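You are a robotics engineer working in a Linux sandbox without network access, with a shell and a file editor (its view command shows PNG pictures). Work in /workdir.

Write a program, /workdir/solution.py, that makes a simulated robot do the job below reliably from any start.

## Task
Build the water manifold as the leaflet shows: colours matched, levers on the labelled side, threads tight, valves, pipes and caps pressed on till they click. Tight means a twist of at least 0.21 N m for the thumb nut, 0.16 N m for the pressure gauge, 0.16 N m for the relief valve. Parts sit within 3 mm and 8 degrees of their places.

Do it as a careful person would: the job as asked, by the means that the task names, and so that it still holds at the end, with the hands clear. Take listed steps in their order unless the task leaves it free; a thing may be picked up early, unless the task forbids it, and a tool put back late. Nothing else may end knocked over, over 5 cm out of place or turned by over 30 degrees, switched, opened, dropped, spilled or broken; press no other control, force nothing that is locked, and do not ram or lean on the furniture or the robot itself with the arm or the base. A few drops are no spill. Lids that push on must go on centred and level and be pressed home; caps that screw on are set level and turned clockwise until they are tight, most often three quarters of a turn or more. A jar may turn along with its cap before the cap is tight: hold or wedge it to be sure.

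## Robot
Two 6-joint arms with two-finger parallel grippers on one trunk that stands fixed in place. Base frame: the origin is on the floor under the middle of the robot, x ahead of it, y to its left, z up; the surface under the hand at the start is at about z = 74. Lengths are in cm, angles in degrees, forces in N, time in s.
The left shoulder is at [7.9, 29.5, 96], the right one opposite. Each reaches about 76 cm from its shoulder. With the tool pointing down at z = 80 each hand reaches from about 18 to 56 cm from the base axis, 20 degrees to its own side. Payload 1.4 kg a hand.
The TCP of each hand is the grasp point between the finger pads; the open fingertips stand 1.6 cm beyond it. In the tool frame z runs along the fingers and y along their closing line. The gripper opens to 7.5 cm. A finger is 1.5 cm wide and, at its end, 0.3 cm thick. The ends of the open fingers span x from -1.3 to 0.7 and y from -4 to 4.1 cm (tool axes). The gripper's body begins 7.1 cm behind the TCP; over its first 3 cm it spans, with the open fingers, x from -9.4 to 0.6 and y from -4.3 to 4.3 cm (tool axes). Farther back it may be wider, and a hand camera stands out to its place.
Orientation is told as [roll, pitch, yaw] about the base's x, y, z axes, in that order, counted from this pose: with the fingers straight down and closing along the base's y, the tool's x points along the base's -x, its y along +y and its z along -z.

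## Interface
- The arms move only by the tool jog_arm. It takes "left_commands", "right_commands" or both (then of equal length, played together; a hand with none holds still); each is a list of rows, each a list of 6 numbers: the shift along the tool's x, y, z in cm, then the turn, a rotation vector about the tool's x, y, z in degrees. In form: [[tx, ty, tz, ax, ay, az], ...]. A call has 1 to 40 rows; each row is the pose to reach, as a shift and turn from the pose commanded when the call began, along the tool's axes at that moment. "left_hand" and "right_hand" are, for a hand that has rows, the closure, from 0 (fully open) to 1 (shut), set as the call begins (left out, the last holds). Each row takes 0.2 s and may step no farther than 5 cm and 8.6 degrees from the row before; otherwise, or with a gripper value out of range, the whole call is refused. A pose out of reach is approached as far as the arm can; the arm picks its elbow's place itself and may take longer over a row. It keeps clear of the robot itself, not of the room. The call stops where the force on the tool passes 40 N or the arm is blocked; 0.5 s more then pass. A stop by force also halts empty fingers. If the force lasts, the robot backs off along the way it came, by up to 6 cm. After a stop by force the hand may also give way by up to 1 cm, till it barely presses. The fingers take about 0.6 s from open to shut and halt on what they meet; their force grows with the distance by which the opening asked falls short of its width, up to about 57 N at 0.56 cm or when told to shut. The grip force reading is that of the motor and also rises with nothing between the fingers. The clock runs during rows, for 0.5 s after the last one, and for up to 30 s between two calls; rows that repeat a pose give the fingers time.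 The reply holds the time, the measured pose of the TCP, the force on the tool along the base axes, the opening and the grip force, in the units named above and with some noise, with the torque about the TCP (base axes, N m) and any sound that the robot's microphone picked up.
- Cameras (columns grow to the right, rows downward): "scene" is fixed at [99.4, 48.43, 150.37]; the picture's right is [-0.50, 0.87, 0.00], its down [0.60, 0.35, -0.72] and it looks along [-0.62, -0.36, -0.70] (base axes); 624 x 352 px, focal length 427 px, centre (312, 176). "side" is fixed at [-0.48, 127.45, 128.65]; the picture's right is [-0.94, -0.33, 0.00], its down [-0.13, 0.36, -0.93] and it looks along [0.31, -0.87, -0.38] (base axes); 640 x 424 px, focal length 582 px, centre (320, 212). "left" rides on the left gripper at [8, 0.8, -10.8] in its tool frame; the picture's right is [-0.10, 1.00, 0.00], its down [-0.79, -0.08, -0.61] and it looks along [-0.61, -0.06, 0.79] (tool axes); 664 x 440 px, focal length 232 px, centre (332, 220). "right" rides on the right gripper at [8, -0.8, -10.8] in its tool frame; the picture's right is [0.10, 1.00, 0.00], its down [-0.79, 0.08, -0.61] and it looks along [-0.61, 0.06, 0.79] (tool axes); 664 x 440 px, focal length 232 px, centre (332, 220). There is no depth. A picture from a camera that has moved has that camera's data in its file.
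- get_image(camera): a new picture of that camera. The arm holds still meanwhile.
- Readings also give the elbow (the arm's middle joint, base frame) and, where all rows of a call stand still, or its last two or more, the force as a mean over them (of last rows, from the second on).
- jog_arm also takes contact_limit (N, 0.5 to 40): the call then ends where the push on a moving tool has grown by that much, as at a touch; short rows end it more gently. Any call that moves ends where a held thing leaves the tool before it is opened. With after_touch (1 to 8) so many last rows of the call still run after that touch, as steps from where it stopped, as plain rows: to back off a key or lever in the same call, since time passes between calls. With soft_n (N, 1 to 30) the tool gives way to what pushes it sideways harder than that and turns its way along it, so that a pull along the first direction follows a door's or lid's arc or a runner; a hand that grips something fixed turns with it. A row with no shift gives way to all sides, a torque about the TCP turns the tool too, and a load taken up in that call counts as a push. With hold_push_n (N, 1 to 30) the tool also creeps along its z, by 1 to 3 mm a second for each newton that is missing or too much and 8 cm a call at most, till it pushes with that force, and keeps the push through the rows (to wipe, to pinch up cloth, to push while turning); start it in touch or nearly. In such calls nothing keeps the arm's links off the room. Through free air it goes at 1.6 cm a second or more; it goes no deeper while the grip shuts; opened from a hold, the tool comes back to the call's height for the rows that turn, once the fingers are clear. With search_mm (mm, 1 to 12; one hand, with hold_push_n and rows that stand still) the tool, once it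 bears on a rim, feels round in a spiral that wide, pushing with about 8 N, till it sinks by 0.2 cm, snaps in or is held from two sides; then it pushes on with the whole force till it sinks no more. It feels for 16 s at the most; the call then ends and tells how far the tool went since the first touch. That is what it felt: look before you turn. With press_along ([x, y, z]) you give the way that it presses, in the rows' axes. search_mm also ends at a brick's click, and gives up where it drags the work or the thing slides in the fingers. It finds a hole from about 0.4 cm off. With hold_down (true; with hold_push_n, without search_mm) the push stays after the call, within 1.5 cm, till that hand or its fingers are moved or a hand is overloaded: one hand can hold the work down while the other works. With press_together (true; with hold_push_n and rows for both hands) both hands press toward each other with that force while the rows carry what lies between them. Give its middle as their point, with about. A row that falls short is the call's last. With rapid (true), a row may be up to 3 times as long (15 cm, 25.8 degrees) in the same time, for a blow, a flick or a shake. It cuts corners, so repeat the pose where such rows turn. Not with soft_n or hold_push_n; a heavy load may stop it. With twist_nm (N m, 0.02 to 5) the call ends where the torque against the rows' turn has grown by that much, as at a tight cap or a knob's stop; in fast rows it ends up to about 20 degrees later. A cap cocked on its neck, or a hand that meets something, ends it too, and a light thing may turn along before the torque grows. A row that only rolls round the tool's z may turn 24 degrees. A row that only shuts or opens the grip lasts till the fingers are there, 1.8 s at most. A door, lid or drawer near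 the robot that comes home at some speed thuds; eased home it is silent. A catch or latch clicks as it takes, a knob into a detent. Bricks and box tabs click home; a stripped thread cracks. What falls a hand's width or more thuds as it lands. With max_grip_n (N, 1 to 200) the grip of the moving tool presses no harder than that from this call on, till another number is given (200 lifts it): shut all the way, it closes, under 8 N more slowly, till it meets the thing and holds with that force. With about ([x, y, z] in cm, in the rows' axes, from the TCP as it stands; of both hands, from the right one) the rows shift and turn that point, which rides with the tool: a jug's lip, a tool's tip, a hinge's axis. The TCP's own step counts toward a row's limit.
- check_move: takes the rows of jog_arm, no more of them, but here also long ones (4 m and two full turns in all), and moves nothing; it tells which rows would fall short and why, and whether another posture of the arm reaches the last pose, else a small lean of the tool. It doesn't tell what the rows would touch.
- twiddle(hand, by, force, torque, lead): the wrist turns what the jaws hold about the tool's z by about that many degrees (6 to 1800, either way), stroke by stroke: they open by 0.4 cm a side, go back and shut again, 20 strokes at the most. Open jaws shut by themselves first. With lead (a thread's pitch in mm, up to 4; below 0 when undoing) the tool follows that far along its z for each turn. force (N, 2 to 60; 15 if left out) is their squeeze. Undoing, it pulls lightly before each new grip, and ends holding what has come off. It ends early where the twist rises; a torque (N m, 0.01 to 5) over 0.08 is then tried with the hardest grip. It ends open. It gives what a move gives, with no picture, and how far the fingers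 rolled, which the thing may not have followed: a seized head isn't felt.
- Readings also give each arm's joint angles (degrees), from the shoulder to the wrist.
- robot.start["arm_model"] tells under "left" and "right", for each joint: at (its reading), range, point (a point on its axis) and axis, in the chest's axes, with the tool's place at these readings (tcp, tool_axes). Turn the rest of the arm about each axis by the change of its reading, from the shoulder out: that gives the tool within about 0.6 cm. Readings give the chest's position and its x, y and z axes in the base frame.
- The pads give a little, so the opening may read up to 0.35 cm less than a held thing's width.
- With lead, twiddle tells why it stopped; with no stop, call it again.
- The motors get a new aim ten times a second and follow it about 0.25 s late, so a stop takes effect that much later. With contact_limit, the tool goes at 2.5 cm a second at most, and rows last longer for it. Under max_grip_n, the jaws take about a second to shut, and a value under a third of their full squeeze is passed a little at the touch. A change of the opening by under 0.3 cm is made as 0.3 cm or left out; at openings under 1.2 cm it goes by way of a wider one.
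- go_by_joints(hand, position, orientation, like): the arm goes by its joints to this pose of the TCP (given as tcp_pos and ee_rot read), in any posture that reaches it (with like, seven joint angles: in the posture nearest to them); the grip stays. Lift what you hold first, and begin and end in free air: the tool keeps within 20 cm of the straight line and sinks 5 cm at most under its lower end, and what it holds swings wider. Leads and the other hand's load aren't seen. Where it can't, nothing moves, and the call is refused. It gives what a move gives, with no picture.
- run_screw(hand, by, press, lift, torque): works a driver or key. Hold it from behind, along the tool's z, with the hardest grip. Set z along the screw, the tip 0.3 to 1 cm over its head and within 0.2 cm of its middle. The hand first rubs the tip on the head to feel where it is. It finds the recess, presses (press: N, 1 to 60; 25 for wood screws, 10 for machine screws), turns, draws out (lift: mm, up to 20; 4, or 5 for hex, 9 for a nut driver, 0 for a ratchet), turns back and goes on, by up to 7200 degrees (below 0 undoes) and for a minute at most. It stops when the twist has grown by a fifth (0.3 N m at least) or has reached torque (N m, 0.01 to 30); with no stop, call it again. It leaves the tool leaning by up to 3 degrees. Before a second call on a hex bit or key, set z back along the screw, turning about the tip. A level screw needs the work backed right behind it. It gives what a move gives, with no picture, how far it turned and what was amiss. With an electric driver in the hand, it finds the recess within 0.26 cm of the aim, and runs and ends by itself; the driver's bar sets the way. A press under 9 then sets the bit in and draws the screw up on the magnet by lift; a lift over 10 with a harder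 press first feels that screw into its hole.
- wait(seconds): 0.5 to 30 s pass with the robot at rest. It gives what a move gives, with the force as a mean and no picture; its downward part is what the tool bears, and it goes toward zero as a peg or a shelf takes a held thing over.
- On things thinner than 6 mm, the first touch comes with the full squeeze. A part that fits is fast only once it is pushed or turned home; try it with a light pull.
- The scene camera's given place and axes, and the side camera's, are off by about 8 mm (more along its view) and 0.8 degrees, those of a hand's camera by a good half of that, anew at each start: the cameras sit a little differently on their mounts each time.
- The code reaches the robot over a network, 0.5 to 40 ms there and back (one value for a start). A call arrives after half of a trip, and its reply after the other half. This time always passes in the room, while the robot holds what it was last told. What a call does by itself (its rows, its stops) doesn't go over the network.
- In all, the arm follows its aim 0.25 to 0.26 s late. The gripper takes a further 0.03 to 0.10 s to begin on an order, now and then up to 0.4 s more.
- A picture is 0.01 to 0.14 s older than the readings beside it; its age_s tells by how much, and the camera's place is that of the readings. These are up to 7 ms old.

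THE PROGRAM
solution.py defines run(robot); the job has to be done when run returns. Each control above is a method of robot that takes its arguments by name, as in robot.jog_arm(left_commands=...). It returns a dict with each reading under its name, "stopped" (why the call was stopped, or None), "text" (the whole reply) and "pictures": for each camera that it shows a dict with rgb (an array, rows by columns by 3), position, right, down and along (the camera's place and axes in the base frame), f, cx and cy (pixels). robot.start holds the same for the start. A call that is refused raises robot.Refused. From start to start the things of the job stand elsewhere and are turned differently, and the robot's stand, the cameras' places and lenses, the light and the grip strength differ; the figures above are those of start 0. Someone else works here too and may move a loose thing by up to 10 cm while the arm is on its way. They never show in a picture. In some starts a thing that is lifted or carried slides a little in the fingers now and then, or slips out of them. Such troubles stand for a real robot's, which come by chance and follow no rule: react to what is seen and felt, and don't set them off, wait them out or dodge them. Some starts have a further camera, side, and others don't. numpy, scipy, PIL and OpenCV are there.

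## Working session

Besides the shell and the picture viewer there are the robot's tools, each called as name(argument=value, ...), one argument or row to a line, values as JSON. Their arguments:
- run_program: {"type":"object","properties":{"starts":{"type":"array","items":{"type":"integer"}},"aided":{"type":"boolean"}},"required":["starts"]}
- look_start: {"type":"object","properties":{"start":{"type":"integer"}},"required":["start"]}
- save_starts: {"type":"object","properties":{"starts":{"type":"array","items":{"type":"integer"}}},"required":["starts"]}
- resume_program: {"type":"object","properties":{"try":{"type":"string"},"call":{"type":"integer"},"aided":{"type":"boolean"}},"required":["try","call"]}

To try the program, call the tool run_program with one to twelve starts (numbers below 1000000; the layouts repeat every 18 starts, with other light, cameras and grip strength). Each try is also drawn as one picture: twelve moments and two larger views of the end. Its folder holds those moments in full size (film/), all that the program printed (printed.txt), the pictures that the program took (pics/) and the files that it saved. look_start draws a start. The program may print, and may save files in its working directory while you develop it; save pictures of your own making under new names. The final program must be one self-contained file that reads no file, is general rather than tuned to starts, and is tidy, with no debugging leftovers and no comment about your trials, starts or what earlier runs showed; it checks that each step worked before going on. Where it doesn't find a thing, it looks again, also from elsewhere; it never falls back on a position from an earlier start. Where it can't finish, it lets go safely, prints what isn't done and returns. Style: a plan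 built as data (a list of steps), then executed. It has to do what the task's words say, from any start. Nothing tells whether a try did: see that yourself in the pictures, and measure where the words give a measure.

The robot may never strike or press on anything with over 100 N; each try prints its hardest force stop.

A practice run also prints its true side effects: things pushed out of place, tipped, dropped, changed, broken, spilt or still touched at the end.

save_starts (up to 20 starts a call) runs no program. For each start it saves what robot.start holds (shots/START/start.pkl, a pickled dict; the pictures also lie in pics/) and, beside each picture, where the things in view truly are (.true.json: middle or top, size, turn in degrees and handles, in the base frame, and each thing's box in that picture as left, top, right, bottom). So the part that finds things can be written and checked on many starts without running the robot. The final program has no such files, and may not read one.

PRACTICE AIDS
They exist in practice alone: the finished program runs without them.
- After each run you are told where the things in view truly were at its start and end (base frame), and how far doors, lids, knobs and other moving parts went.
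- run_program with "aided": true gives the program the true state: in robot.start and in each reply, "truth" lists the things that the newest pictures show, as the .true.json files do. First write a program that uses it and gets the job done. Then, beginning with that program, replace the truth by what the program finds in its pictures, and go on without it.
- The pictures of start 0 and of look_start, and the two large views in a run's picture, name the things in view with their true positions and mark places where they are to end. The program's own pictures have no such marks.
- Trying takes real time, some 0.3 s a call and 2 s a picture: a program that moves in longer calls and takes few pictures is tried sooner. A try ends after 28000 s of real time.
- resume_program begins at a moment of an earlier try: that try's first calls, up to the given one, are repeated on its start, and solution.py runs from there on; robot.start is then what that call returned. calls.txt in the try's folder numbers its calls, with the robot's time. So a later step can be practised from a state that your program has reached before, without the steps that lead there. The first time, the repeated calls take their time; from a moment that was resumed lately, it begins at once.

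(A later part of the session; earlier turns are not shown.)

View /workdir/tmp/b.png

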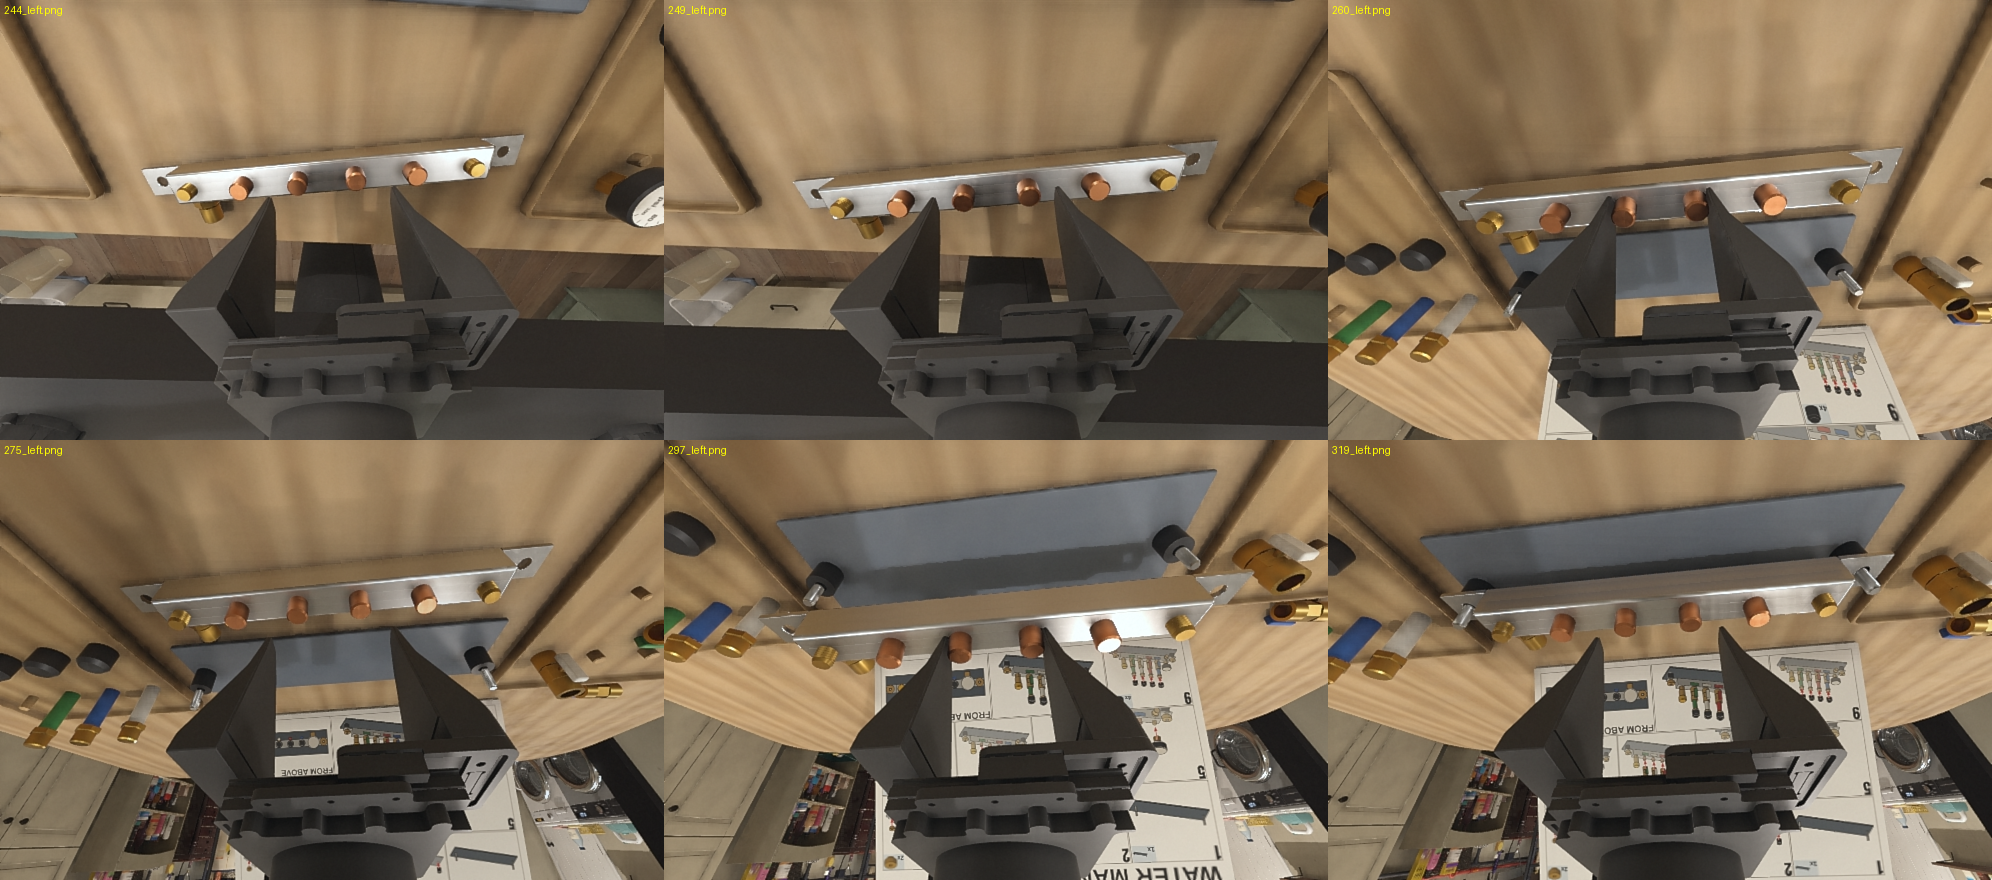

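View /workdir/runs/049_start175/film.png

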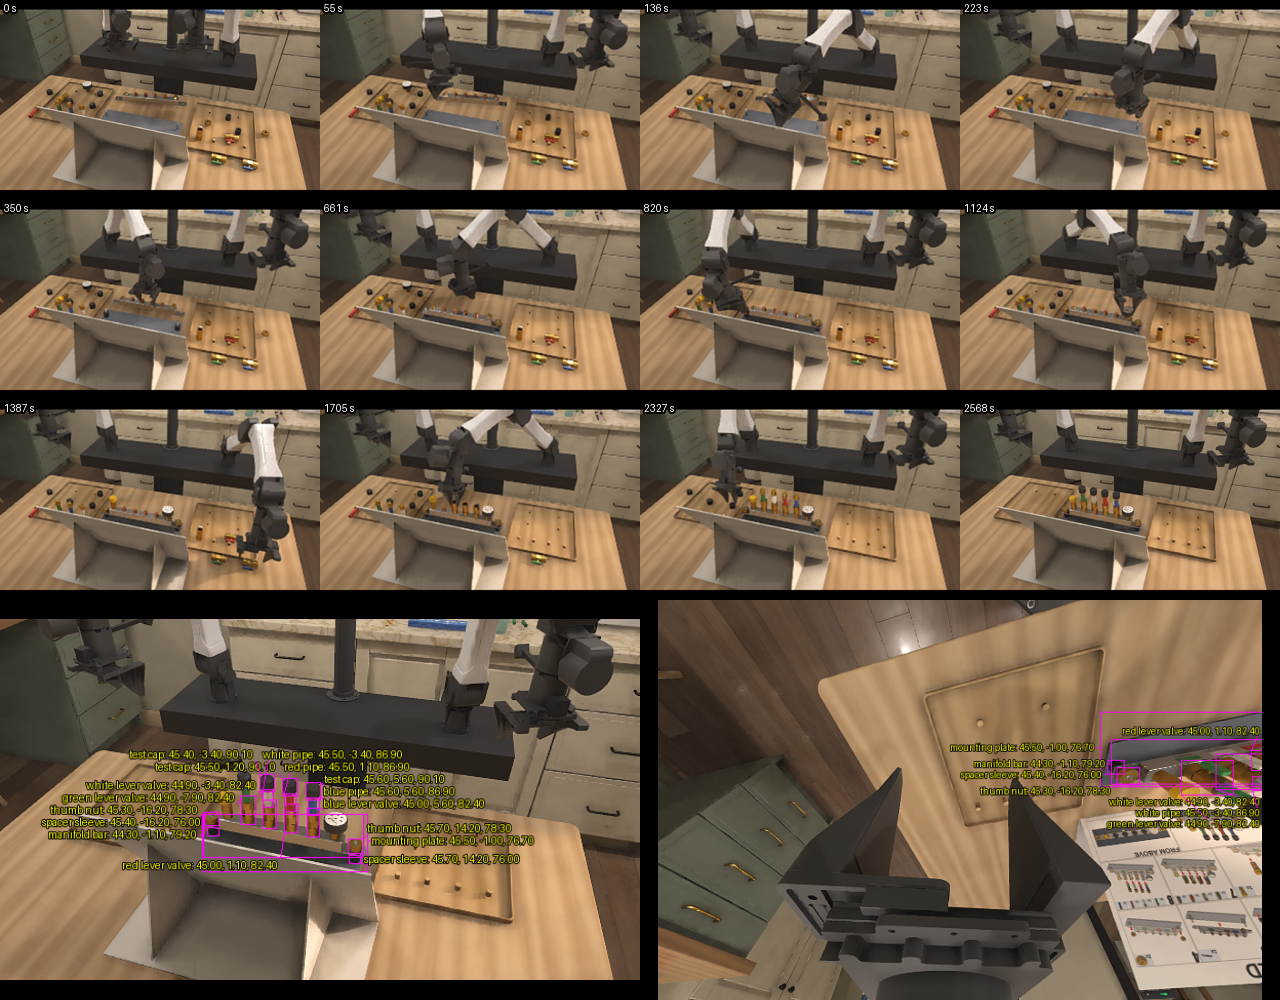

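```bash
cd /workdir && grep -n -i "bar" solution.py | head -120; ls tmp/src_049; cat runs/049_start180/printed.txt
```

```text
280:TAB, BAR_TOP, PORT_TOP, STUB_TOP, STUB_SPAN = 0.42, 2.8, 4.3, 4.0, 11.28
289:BAR = Kind("manifold bar", [
290:    box(SHINY, (-1.24, 1.24), (-12.85, 12.85), (0, BAR_TOP - 0.05)),
291:    box(BRIGHT, (-1.25, 1.25), (-12.86, 12.86), (BAR_TOP - 0.05, BAR_TOP)),
296:    *[lathe(BRASS, (1.08, BAR_TOP), (1.08, STUB_TOP - 0.08), (0.92, STUB_TOP), at=pose(Y * y))
298:    *[lathe(COPPER, (1.47, BAR_TOP), (1.47, PORT_TOP - 0.08), (1.31, PORT_TOP), at=pose(Y * y)) for y in PORTS]],
339:STOCK = {BAR: 1, SPACER: 2, NUT: 2, GAUGE: 1, RELIEF: 1, CAP: 4,
694:    count = 90 if kind is BAR else 16
828:        if kind is BAR:
850:        part.edges, part.unsure = best.edges, best.edges < 0.5 or tumbled and part.kind is not BAR
952:    spin = 2 if kind is BAR else 12
1768:                found.append(Grasp(frame, grip, grip.width if kind is BAR else 2 * points[:, 1].max()))
1835:    """A few places on the bare table at which a part may be set down: before the plate, and near each arm."""
1859:    if kind is BAR:
2102:        part.unsure = not part.mounted and part.kind is not BAR
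2111:        part.unsure = not part.mounted and part.kind is not BAR
2160:        self.holes = np.outer([-1, 1], Y) * (STUD_SPAN if arm.held.kind is BAR else 0)
2164:        """How far the part is above its seat; of the bar, its higher end."""
2231:    span = max(width, 0 if part.kind is BAR else 2 * abs(apply(arm.hold, part.kind.skin)[:, 1]).max())
2342:    spread = spreads(0.3, 0.3, 0.1, 0.3) if kind is BAR else spreads(2, spin, 0.06, 0.3)
2380:def read_labels(arm, bar):
2381:    """The colours of the labels under the bar's ports."""
2385:        shot = arm.look_at(bar.centre, 19, unit(bar.frame[:3, :3] @ [1, aside, -0.9]))
2388:            points = apply(bar.frame, patch + Y * port)
2394:    raise Trouble("the labels on the bar cannot be read")
2619:SLEEVE_ON_STUD, BAR_ON_STUDS = Loose(rise=4.7, entry=0.6), Bridging(rise=2.5, entry=0.55)
2624:VALVE_STEP = [Fitting(f"valve {k + 1}", VALVES, "bar", along, BAR_TOP, VALVE_FIT, k) for k, along in enumerate(PORTS)]
2629:    [Fitting("bar", BAR, "plate", 0, PLATE_TOP + SPACER.height, BAR_ON_STUDS)],
2632:    [Fitting("pressure gauge", GAUGE, "bar", STUB_SPAN, BAR_TOP, STUB_THREAD)],
2633:    [Fitting("relief valve", RELIEF, "bar", -STUB_SPAN, BAR_TOP, STUB_THREAD)],
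2714:            bar = self.parts["bar"]
2715:            self.labels = read_labels(self.use(self.nearer_arm(bar.centre)), bar)
10_geometry.py
20_solids.py
25_parts.py
27_colours.py
30_vision.py
35_detect.py
40_arm.py
45_scene.py
50_motion.py
60_world.py
70_plan.py
80_skills.py
85_joints.py
90_job.py
pressure gauge: the pressure gauge does not find its way in
pressure gauge: the pressure gauge does not find its way in
pressure gauge: the pressure gauge does not find its way in
pressure gauge: the pressure gauge does not find its way in
pressure gauge: the pressure gauge does not find its way in
pressure gauge: the pressure gauge does not find its way in
pressure gauge: the pressure gauge does not find its way in
pressure gauge: the pressure gauge does not find its way in
pressure gauge: the pressure gauge does not find its way in
pressure gauge: the pressure gauge does not find its way in
pressure gauge: the pressure gauge does not find its way in
pressure gauge: the pressure gauge does not find its way in
Giving up: a step failed again and again
Not done: pressure gauge, relief valve, valve 1, valve 2, valve 3, valve 4, lever check at valve 1, lever check at valve 2, lever check at valve 3, lever check at valve 4, pipe 1, pipe 2, pipe 3, pipe 4, cap 1, cap 2, cap 3, cap 4, last lever check at valve 1, last lever check at valve 2, last lever check at valve 3, last lever check at valve 4
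```

```bash
cd /workdir && sed -n 280,302p solution.py; echo ......; sed -n 675,1010p solution.py
```

```text
TAB, BAR_TOP, PORT_TOP, STUB_TOP, STUB_SPAN = 0.42, 2.8, 4.3, 4.0, 11.28
PORTS = np.array([1.5, 0.5, -0.5, -1.5]) * 4.505
LABELLED = {"blue": BLUE, "red": RED, "white": WHITE, "green": GREEN}

PLATE = [box(GREY, (-PLATE_WIDTH / 2, PLATE_WIDTH / 2), (-PLATE_LENGTH / 2, PLATE_LENGTH / 2),
             (PLATE_TOP - 0.1, PLATE_TOP))]
STUDS = [lathe(SHINY, (0.78, PLATE_TOP), (0.78, STUD_TOP), sides=12, at=pose(Y * y)) for y in (STUD_SPAN, -STUD_SPAN)]
INLET = pose((0, 11.3, 1.3), about(Y, -90 * DEG))

BAR = Kind("manifold bar", [
    box(SHINY, (-1.24, 1.24), (-12.85, 12.85), (0, BAR_TOP - 0.05)),
    box(BRIGHT, (-1.25, 1.25), (-12.86, 12.86), (BAR_TOP - 0.05, BAR_TOP)),
    box(SHINY, (-1.24, 1.24), (-16.59, 16.59), (0, TAB - 0.03)),
    *[box(BRIGHT, (-1.25, 1.25), (12.86 * k, 16.6 * k), (TAB - 0.03, TAB)) for k in (1, -1)],
    lathe(BRASS, (2.15, 1.25), (2.15, 2.1), sides=6, phase=30 * DEG, at=INLET),
    lathe(BRASS, (1.72, 2.1), (1.72, 3.68), (1.52, 3.78), at=INLET),
    *[lathe(BRASS, (1.08, BAR_TOP), (1.08, STUB_TOP - 0.08), (0.92, STUB_TOP), at=pose(Y * y))
      for y in (STUB_SPAN, -STUB_SPAN)],
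    *[lathe(COPPER, (1.47, BAR_TOP), (1.47, PORT_TOP - 0.08), (1.31, PORT_TOP), at=pose(Y * y)) for y in PORTS]],
    [Grip(3.7, 5.97, 0.65, (0, 180), leans=(0, 30)), Grip(3.9, 5.97, 0.6, (0, 180), cost=0.5, leans=(20, 30))],
    keyed=True, weight=5.6)
SPACER = Kind("spacer sleeve", [lathe(BLACK, (2.17, 0), (2.17, 2.2))], [Grip(1.3, 2.17, 0.7)], [(90, 0)])
NUT_COLLAR = 0.58
......
    shown = mask[rows, columns]
    odds = shot.palette.table[colours, shot.shades[rows, columns]] * shown / np.float32(255)
    seen, spill = shown[:, :count].sum(1) / max(count, 1), odds[:, count:].sum(1) / (shown[:, count:].sum(1) + 1)
    return 2 * odds[:, :count].sum(1) / max(count, 1) - seen * (1 + spill * (0.6 + spill)), seen, area


def best_shots(shots, point, count=3):
    """The few pictures that show a place best."""
    near = point + np.array([[0, 0, 0], [2, 0, 0], [-2, 0, 0], [0, 2, 0], [0, -2, 0], [0, 0, 2]])
    seen = [shot for shot in shots if shot.shows(near).sum() >= 4]
    return sorted(seen, key=lambda shot: size(point - shot.origin) ** 2 / max(shot.origin[2] - point[2], 1)
                  + 5 * (~shot.shows(near)).sum())[:count]


def postures(kind, tumbled):
    """The ways in which a part may rest, each with its middle over the origin.

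    Unless they have tumbled, squat parts stand and no part is upside down.
    """
    count = 90 if kind is BAR else 16
    for rest in [rest for rest in kind.rests if tumbled or rest[2, 2] > (0.99 if kind.squat else -0.5)]:
        level = abs(rest[2, 2]) > 0.99
        for yaw in np.arange(1 if level and not kind.keyed else count) * 2 * math.pi / count:
            yield pose(rotation=about(Z, yaw)) @ rest


def polish(shot, kind, frame, mask):
    """Slides and turns a part on its floor till the picture fits best."""
    level = abs(frame[2, 2]) > 0.99 and not kind.keyed
    for step in (0.25, 0.12):
        shifts = lattice(step, 2)
        turns = [0] if level else step / kind.reach * np.array([0, -1, 1, -2, 2])
        frames = [swing(about(Z, yaw), apply(frame, kind.middle)) @ frame for yaw in turns]
        scores = np.array([likeness(shot, kind, each, mask, shifts)[0] for each in frames])
        best, shift = np.unravel_index(scores.argmax(), scores.shape)
        frame = shifted(frames[best], shifts[shift])
    return frame


def turn_lever(shot, kind, frame, mask):
    """Turns a valve about its axis till its lever is where the picture shows it. Other parts stay as they are."""
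    if kind not in VALVES.values():
        return frame
    turns = np.arange(-60, 61, 5) * DEG
    frames = frame @ pose(rotation=about(Z, turns))
    return frames[np.argmax([likeness(shot, kind, each, mask)[0][0] for each in frames] - 0.15 * abs(turns))]


class Sighting:
    """A part as it may be seen in some pictures. Each picture's pose is a little off, so each has its own frame."""

    def __init__(self, kind, frame, shot, shots, masks):
        self.kind, self.frames = kind, {shot: polish(shot, kind, frame, masks[shot])}
        frame, shifts = self.frames[shot], lattice(0.25, 4)
        for other in best_shots(shots, apply(frame, kind.middle)):
            if other is not shot:
                scores = likeness(other, kind, frame, masks[other], shifts)[0] - 0.15 * dot(shifts, shifts)
                self.frames[other] = shifted(frame, shifts[scores.argmax()])
        self.part, self.edges = Part(kind, frame), None
        self.weigh(masks)

    def weigh(self, masks):
        agreement, seen, area = np.array([np.hstack(likeness(shot, self.kind, frame, masks[shot]))
                                          for shot, frame in self.frames.items()]).T
        self.share = agreement.sum() / max(seen.sum(), 0.8, 0.5 * len(seen))
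        self.worth = max(self.share, 0) * area.mean() * (1 if self.edges is None else 0.2 + 0.8 * self.edges)
        self.worth *= 0.75 if self.kind.propped(self.part.frame) else 1 if self.part.frame[2, 2] > 0.9 else 0.9
        if self.kind.squat:
            centres = np.array([apply(frame, self.kind.middle)[:2] for frame in self.frames.values()])
            distance = np.mean([size(shot.origin - self.part.centre) for shot in self.frames])
            self.worth /= 1 + centres.var(0).sum() / (0.025 * distance) ** 2

    def trace(self, masks, others):
        """Fits the part to its edges in each picture and notes how many of them are where they should be."""
        fits = {shot: refine([shot], self.kind.solids, frame, rest_spread(self.kind, frame, up=0.2), others, (3, 1.5))
                for shot, frame in self.frames.items()}
        self.edges = sum(fit.hits for fit in fits.values()) / (1 + sum(fit.total for fit in fits.values()))
        self.frames = {shot: fit.frame for shot, fit in fits.items()}
        self.part.frame = self.frames[best_shots(self.frames, self.part.centre)[0] if len(fits) > 1 else next(iter(fits))]
        self.weigh(masks)


def proposals(shots, kind, places, masks, tumbled):
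    """Likely sightings of a part with its middle over some of these places."""
    found, frames = [], list(postures(kind, tumbled))
    tiles = np.unique(np.floor(places[:, :2] / 6), axis=0, return_inverse=True)[1].ravel()
    for tile in np.unique(tiles):
        shifts = places[tiles == tile]
        for shot in best_shots(shots, shifts.mean(0) + Z, 2):
            scores = np.array([likeness(shot, kind, frame, masks[shot], shifts)[0] for frame in frames])
            for _ in range(4):
                best, shift = np.unravel_index(scores.argmax(), scores.shape)
                if scores[best, shift] < 0.1:
                    break
                found.append(Sighting(kind, shifted(frames[best], shifts[shift]), shot, shots, masks))
                alike = np.array([frame[:3, 2] @ frames[best][:3, 2] > 0.5 and (frame[:3, 0] @ frames[best][:3, 0] > 0.3
                                                                               or not kind.keyed) for frame in frames])
                scores[np.ix_(alike, np.linalg.norm(shifts - shifts[shift], axis=1) < 1.8)] = -1
    return found


def propped_proposals(shots, kind, places, masks, others):
    """Likely sightings of a part that leans on something, in pictures taken from all round some places."""
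    found, shifts = [], np.vstack([places, places + 0.6 * Z])
    frames = [pose(rotation=about(Z, yaw * DEG)) @ kind.resting(tilt, spin) for tilt in range(15, 180, 15)
              for spin in range(0, 360, 30 if kind.keyed else 360) for yaw in range(0, 360, 20)]
    scores = np.array([sum(likeness(shot, kind, frame, masks[shot], shifts)[0] for shot in shots) for frame in frames])
    for best in np.argsort(-scores.max(1))[:12]:
        frame = shifted(frames[best], shifts[scores[best].argmax()])
        spread = carried(spreads(10, 10, 0.3, 0.3), apply(frame, kind.middle), frame[:3, 3])
        fit = refine(shots, kind.solids, frame, spread, others, (8, 5, 3))
        found.append(Sighting(kind, fit.frame, shots[1], shots, masks))
    return found


def hints(shots, masks, colour, places):
    """Which places of a level grid have this colour somewhere above them."""
    best = 0
    for height in (1.0, 2.2, 3.6):
        points = places + Z * height
        shown = np.array([shot.shows(points, masks[shot]) & (np.linalg.norm(points - shot.origin, axis=-1) < 45)
                          for shot in shots])
        odds = np.array([shot.odds_at(colour, shot.project(points)) for shot in shots])
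        best = np.maximum(best, (odds * shown).sum(0) / np.maximum(shown.sum(0), 1))
    return best > 0.35


def overlap(first, second):
    """Whether two parts' solids run deep into each other."""
    if size(first.centre - second.centre) > first.kind.reach + second.kind.reach:
        return False
    for a, b in ((first, second), (second, first)):
        points = apply(inverse(b.frame) @ a.frame, np.vstack([a.kind.skin, a.kind.middle]))
        if min(solid.distance(points).min() for solid in b.kind.solids) < -0.55:
            return True
    return False


def find_parts(shots, scene, area, tumbled, propped=None):
    """Looks for the missing parts in the area that some places span. One kind may be sought in any pose at all."""
    cell, known, wanted = 0.45, scene.parts, scene.missing()
    places = np.stack(np.meshgrid(*(np.arange(area[:, k].min() - 1, area[:, k].max() + 1, cell) for k in (0, 1)), [0],
                                  indexing="ij"), -1)[:, :, 0]
    places[..., 2] = scene.floor(places)
    others = [part.body for part in known] + scene.leaflet + [scene.beam]
    masks = {shot: shot.open * (1 - shot.cover(others)) for shot in shots}
    colours = {kind: {solid.colour for solid in kind.solids} - {SHINY} for kind in wanted}
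    apart = {colour: cell * ndimage.distance_transform_edt(~hints(shots, masks, colour, places))
             for colour in set().union(*colours.values())}
    candidates = []
    for kind in wanted:
        distances = np.sort([apart[colour] for colour in colours[kind]], axis=0)
        near = (distances[0] < 0.5) & (distances[:2].max(0) < kind.reach - 0.3)
        if kind is BAR:
            near = (apart[BRIGHT] < 0.4) & (apart[COPPER] < 5)
        candidates += proposals(shots, kind, places[near], masks, tumbled)
        if kind is propped and near.any():
            candidates += propped_proposals(shots, kind, places[near], masks, others)
    found = []
    while candidates := [each for each in candidates if each.share > 0.25]:
        best = max(candidates, key=lambda each: each.worth)
        part = best.part
        if sum(each.kind is part.kind for each in found) >= wanted[part.kind] or any(
                overlap(part, other) for other in [*known, *found]):
            candidates.remove(best)
            continue
        if best.edges is None:
            best.trace(masks, [each.body for each in [*known, *found]])
            continue
        candidates.remove(best)
        for shot in shots:
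            masks[shot] = masks[shot] * (1 - shot.cover([(part.kind.solids, best.frames.get(shot, part.frame))]))
        for each in candidates:
            if size(each.part.centre - part.centre) < each.kind.reach + part.kind.reach + 4:
                each.weigh(masks)
        part.edges, part.unsure = best.edges, best.edges < 0.5 or tumbled and part.kind is not BAR
        found.append(part)
    return found


def clear_view(shot, scene, part):
    """The pixels of a picture in which nothing can stand before a part."""
    nearer = [other.body for other in scene.parts
              if size(other.centre - shot.origin) < size(part.centre - shot.origin) - 1]
    return shot.open * (1 - shot.cover(nearer + [scene.beam] * int(shot.origin[0] < part.centre[0])))


def track(shots, scene, part, slack=1.2, edges=0.6):
    """Corrects a resting part's pose by close pictures. Gives whether it is there, or None if it is out of view.

    Where its colours do not show, as in the fingers' shade, this share of its edges has to.
    """
    kind, others = part.kind, [scene.beam, *scene.bodies(part)]
    mask, shifts = clear_view(shots[-1], scene, part), lattice(slack / 5, 5)
    agreement, seen, _ = likeness(shots[-1], kind, part.frame, mask, shifts)
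    if seen[0] < 0.5:
        return None
    found = polish(shots[-1], kind, shifted(part.frame, shifts[(agreement - 0.1 * dot(shifts, shifts)).argmax()]), mask)
    good = []
    for frame in (part.frame, found):
        fit = refine(shots, kind.solids, frame, rest_spread(kind, frame, up=0.3), others, (5, 3, 2, 1.5))
        agreement, seen, _ = likeness(shots[-1], kind, fit.frame, mask)
        if fit.share > (0.35 if agreement[0] > 0.2 * seen[0] else edges):
            good.append((fit.share + 0.5 * agreement[0], fit.frame))
    if good:
        frame = max(good, key=lambda each: each[0])[1]
        part.frame = pose(frame[:3, 3], (part.frame if part.mounted else frame)[:3, :3])
    return bool(good)


def resemblance(shot, kind, frame, mask):
    """How much a picture looks like a part at a pose; a valve's lever counts as much as all the rest."""
    return np.mean([likeness(shot, each, frame, mask)[0][0] for each in (kind, LEVERS.get(kind, kind))])


def exchange_ends(shot, scene, valve):
    """Turns a valve's pose end for end if its colours and edges fit a close picture better so. Tells if it did."""
    kind, mask, others = valve.kind, clear_view(shot, scene, valve), [scene.beam, *scene.bodies(valve)]
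    frames = [valve.frame, valve.frame @ swing(about(X, math.pi), kind.middle)]
    fits = [refine([shot], kind.solids, frame, rest_spread(kind, frame, up=0.3), others, (5, 3, 2, 1.5)) for frame in frames]
    own, other = (resemblance(shot, kind, fit.frame, mask) + 3 * fit.hits / max(fits[0].total, 100) for fit in fits)
    if other > own + 0.15:
        valve.frame = frames[1]
    return valve.frame is frames[1]


def second_thought(shot, scene, part):
    """Gives a part another colour or turns it round if a close picture fits that better. Tells if it did."""
    kind, frame = part.kind, part.frame
    if kind.squat or kind.propped(frame):
        return False
    family = next((list(kinds.values()) for kinds in (VALVES, PIPES) if kind in kinds.values()), [kind])
    lying = abs(frame[2, 2]) < 0.5
    if lying:
        frames = [frame, frame @ swing(about(X, math.pi), kind.middle) if kind.keyed
                  else swing(about(Z, math.pi), part.centre) @ frame]
    else:
        frames = frame @ SPINS if kind.keyed else [frame]
    mask = clear_view(shot, scene, part)
    rivals = [(other, each if kind.keyed else polish(shot, other, each, mask)) for other in family for each in frames]
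    scores = np.array([resemblance(shot, other, each, mask) for other, each in rivals])
    ends_only = lying and kind in LEVERS and rivals[scores.argmax()][0] is kind
    if ends_only or scores.max() < max(scores[family.index(kind) * len(frames)] + 0.1, 0.3):
        return kind in LEVERS and exchange_ends(shot, scene, part)
    part.kind, part.frame = rivals[scores.argmax()]
    return True


def cap_is_reversed(shots, cap):
    """Whether the end of a cap that should be shut shows the dark of its bore, or the open end does not."""
    ring, votes = turned(SPINS[:, :3, :3], X), []
    for shot, (height, outward) in itertools.product(shots, ((0, -1), (CAP.height, 1))):
        fit = refine([shot], CAP.solids, cap.frame, rest_spread(CAP, cap.frame), (), (6, 4, 2.5, 1.5))
        facing = outward * fit.frame[:3, 2] @ unit(shot.origin - cap.centre)
        if fit.share > 0.5 and facing > 0.4:
            points = apply(fit.frame, np.array([0.3, 0.55, 1.0, 1.15])[:, None, None] * ring + height * Z)
            light = np.log(shot.sample(shot.rgb, shot.project(points)).mean(-1) + 4)
            hollow = np.median(light[2:].max(0)) - np.median(light[:2])
            votes.append(outward * (hollow - (0.5 if outward > 0 else 0.2)))
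    return sum(votes) > 0


def nut_is_reversed(shots, nut):
    """Whether the dark of a level nut's bore belies its pose: upside down, it lies a collar's height over the disc."""
    ring, higher = 0.2 * turned(SPINS[:, :3, :3], X), 0.0
    for shot in shots:
        fit = refine([shot], NUT.solids[:1], nut.frame, rest_spread(NUT, nut.frame), (), (8, 6, 4, 2.5, 1.5))
        face = apply(fit.frame, NUT.solids[0].centre) + Z * (NUT.height - NUT_COLLAR) / 2
        points = face + np.outer([0, NUT_COLLAR], Z)[:, None] + ring
        light = np.log(shot.sample(shot.rgb, shot.project(points)).mean(-1) + 4).mean(1)
        higher += (light[0] - light[1]) * (fit.share > 0.5)
    return abs(nut.frame[2, 2]) > 0.99 and higher * nut.frame[2, 2] > 0.5


def rest_spread(kind, frame, across=0.4, up=0.12):
    """How far a resting part may be from a rough pose."""
    upright = abs(frame[2, 2]) > 0.99
    spin = 2 if kind is BAR else 12
    spread = spreads(4 if kind.propped(frame) else 0.3, 0.01 if upright and not kind.keyed else spin, across, up)
    return carried(spread, apply(frame, kind.middle), frame[:3, 3])


# ---------------------------------------------------------------- arm geometry and calibration

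class Chain:
    """Forward and inverse kinematics of one arm as its motors tell them."""

    JOINTS = [0, 1, 3, 4, 5, 6]
    STIFFNESS = np.array([80, 80, 80, 10, 10, 10])
    MASSES = np.array([[0, 0, 0, 0, 0, 0, 0], [0, 0.7, 0.7, 0, 0, 0, 0], [0, 0, 0.5, 0.5, 0, 0, 0],
                       [0, 0, 0, 0, 0.45, 0, 0], [0, 0, 0, 0, 0, 0.4, 0], [0, 0, 0, 0, 0, 0.35, 0.35]])
    SHARES = np.cumsum(MASSES[::-1], 0)[::-1]

    def __init__(self, model, chest):
        def of(key):
            return np.array(model[key], float)[self.JOINTS]
        self.rest, self.limits = of("at") * DEG, of("range") * DEG
        self.points, self.axes = of("point") + chest, unit(of("axis"))
        self.tool = pose(np.array(model["tcp"]) + chest, turn(rotvec_of(np.array(model["tool_axes"]).T)))
        self.wrist = self.points[4] + self.axes[4] * (self.axes[4] @ (self.points[5] - self.points[4]))
        self.wrist_in_tool = apply(inverse(self.tool), self.wrist)

    def forward(self, joints):
        """The tool's pose, and each joint's axis and a point on it."""
        motions = swing(about(self.axes, joints - self.rest), self.points)
        for k in range(1, 6):
            motions[..., k, :, :] = motions[..., k - 1, :, :] @ motions[..., k, :, :]
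        return motions[..., 5, :, :] @ self.tool, turned(motions, self.axes), apply(motions, self.points)

    def weight_torques(self, tool, axes, points):
        moments = self.SHARES @ np.concatenate([points, tool[..., None, :3, 3]], -2)
        levers = moments - self.SHARES.sum(1)[:, None] * points
        return 0.0981 * (axes[..., 1] * levers[..., 0] - axes[..., 0] * levers[..., 1])

    def levers(self, joints, point):
        """Each joint's torque, in N m, for each newton with which the hand pushes down at a point."""
        _, axes, points = self.forward(joints)
        return -np.cross(axes, point - points)[..., 2] / 100

    def most_push(self, joints, point):
        """The push at a point beyond which the wrist gives way so far that the arm counts as blocked."""
        return 11 * DEG / abs(self.levers(joints, point) / self.STIFFNESS)[..., 3:].max(-1)

    def backward(self, tool):
        """Joint angles for a pose, elbow up; NaN where the arm is too short."""
        axes, points = self.axes, self.points
        pitch = axes[1]
        base = angle_about(axes[0], self.wrist - points[0], apply(tool, self.wrist_in_tool) - points[0])
        flat = swing(about(axes[0], -base), points[0]) @ tool
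        change = flat[..., :3, :3] @ self.tool[:3, :3].T
        roll_axis = change @ axes[5]
        side_axis = np.cross(pitch, roll_axis) * np.sign(np.cross(pitch, axes[5]) @ axes[4])
        bend = angle_about(pitch, axes[4], side_axis)
        bent = about(pitch, bend)
        span = apply(flat, self.wrist_in_tool) + bent @ (points[3] - self.wrist) - points[1]
        upper, lower = points[2] - points[1], points[3] - points[2]
```

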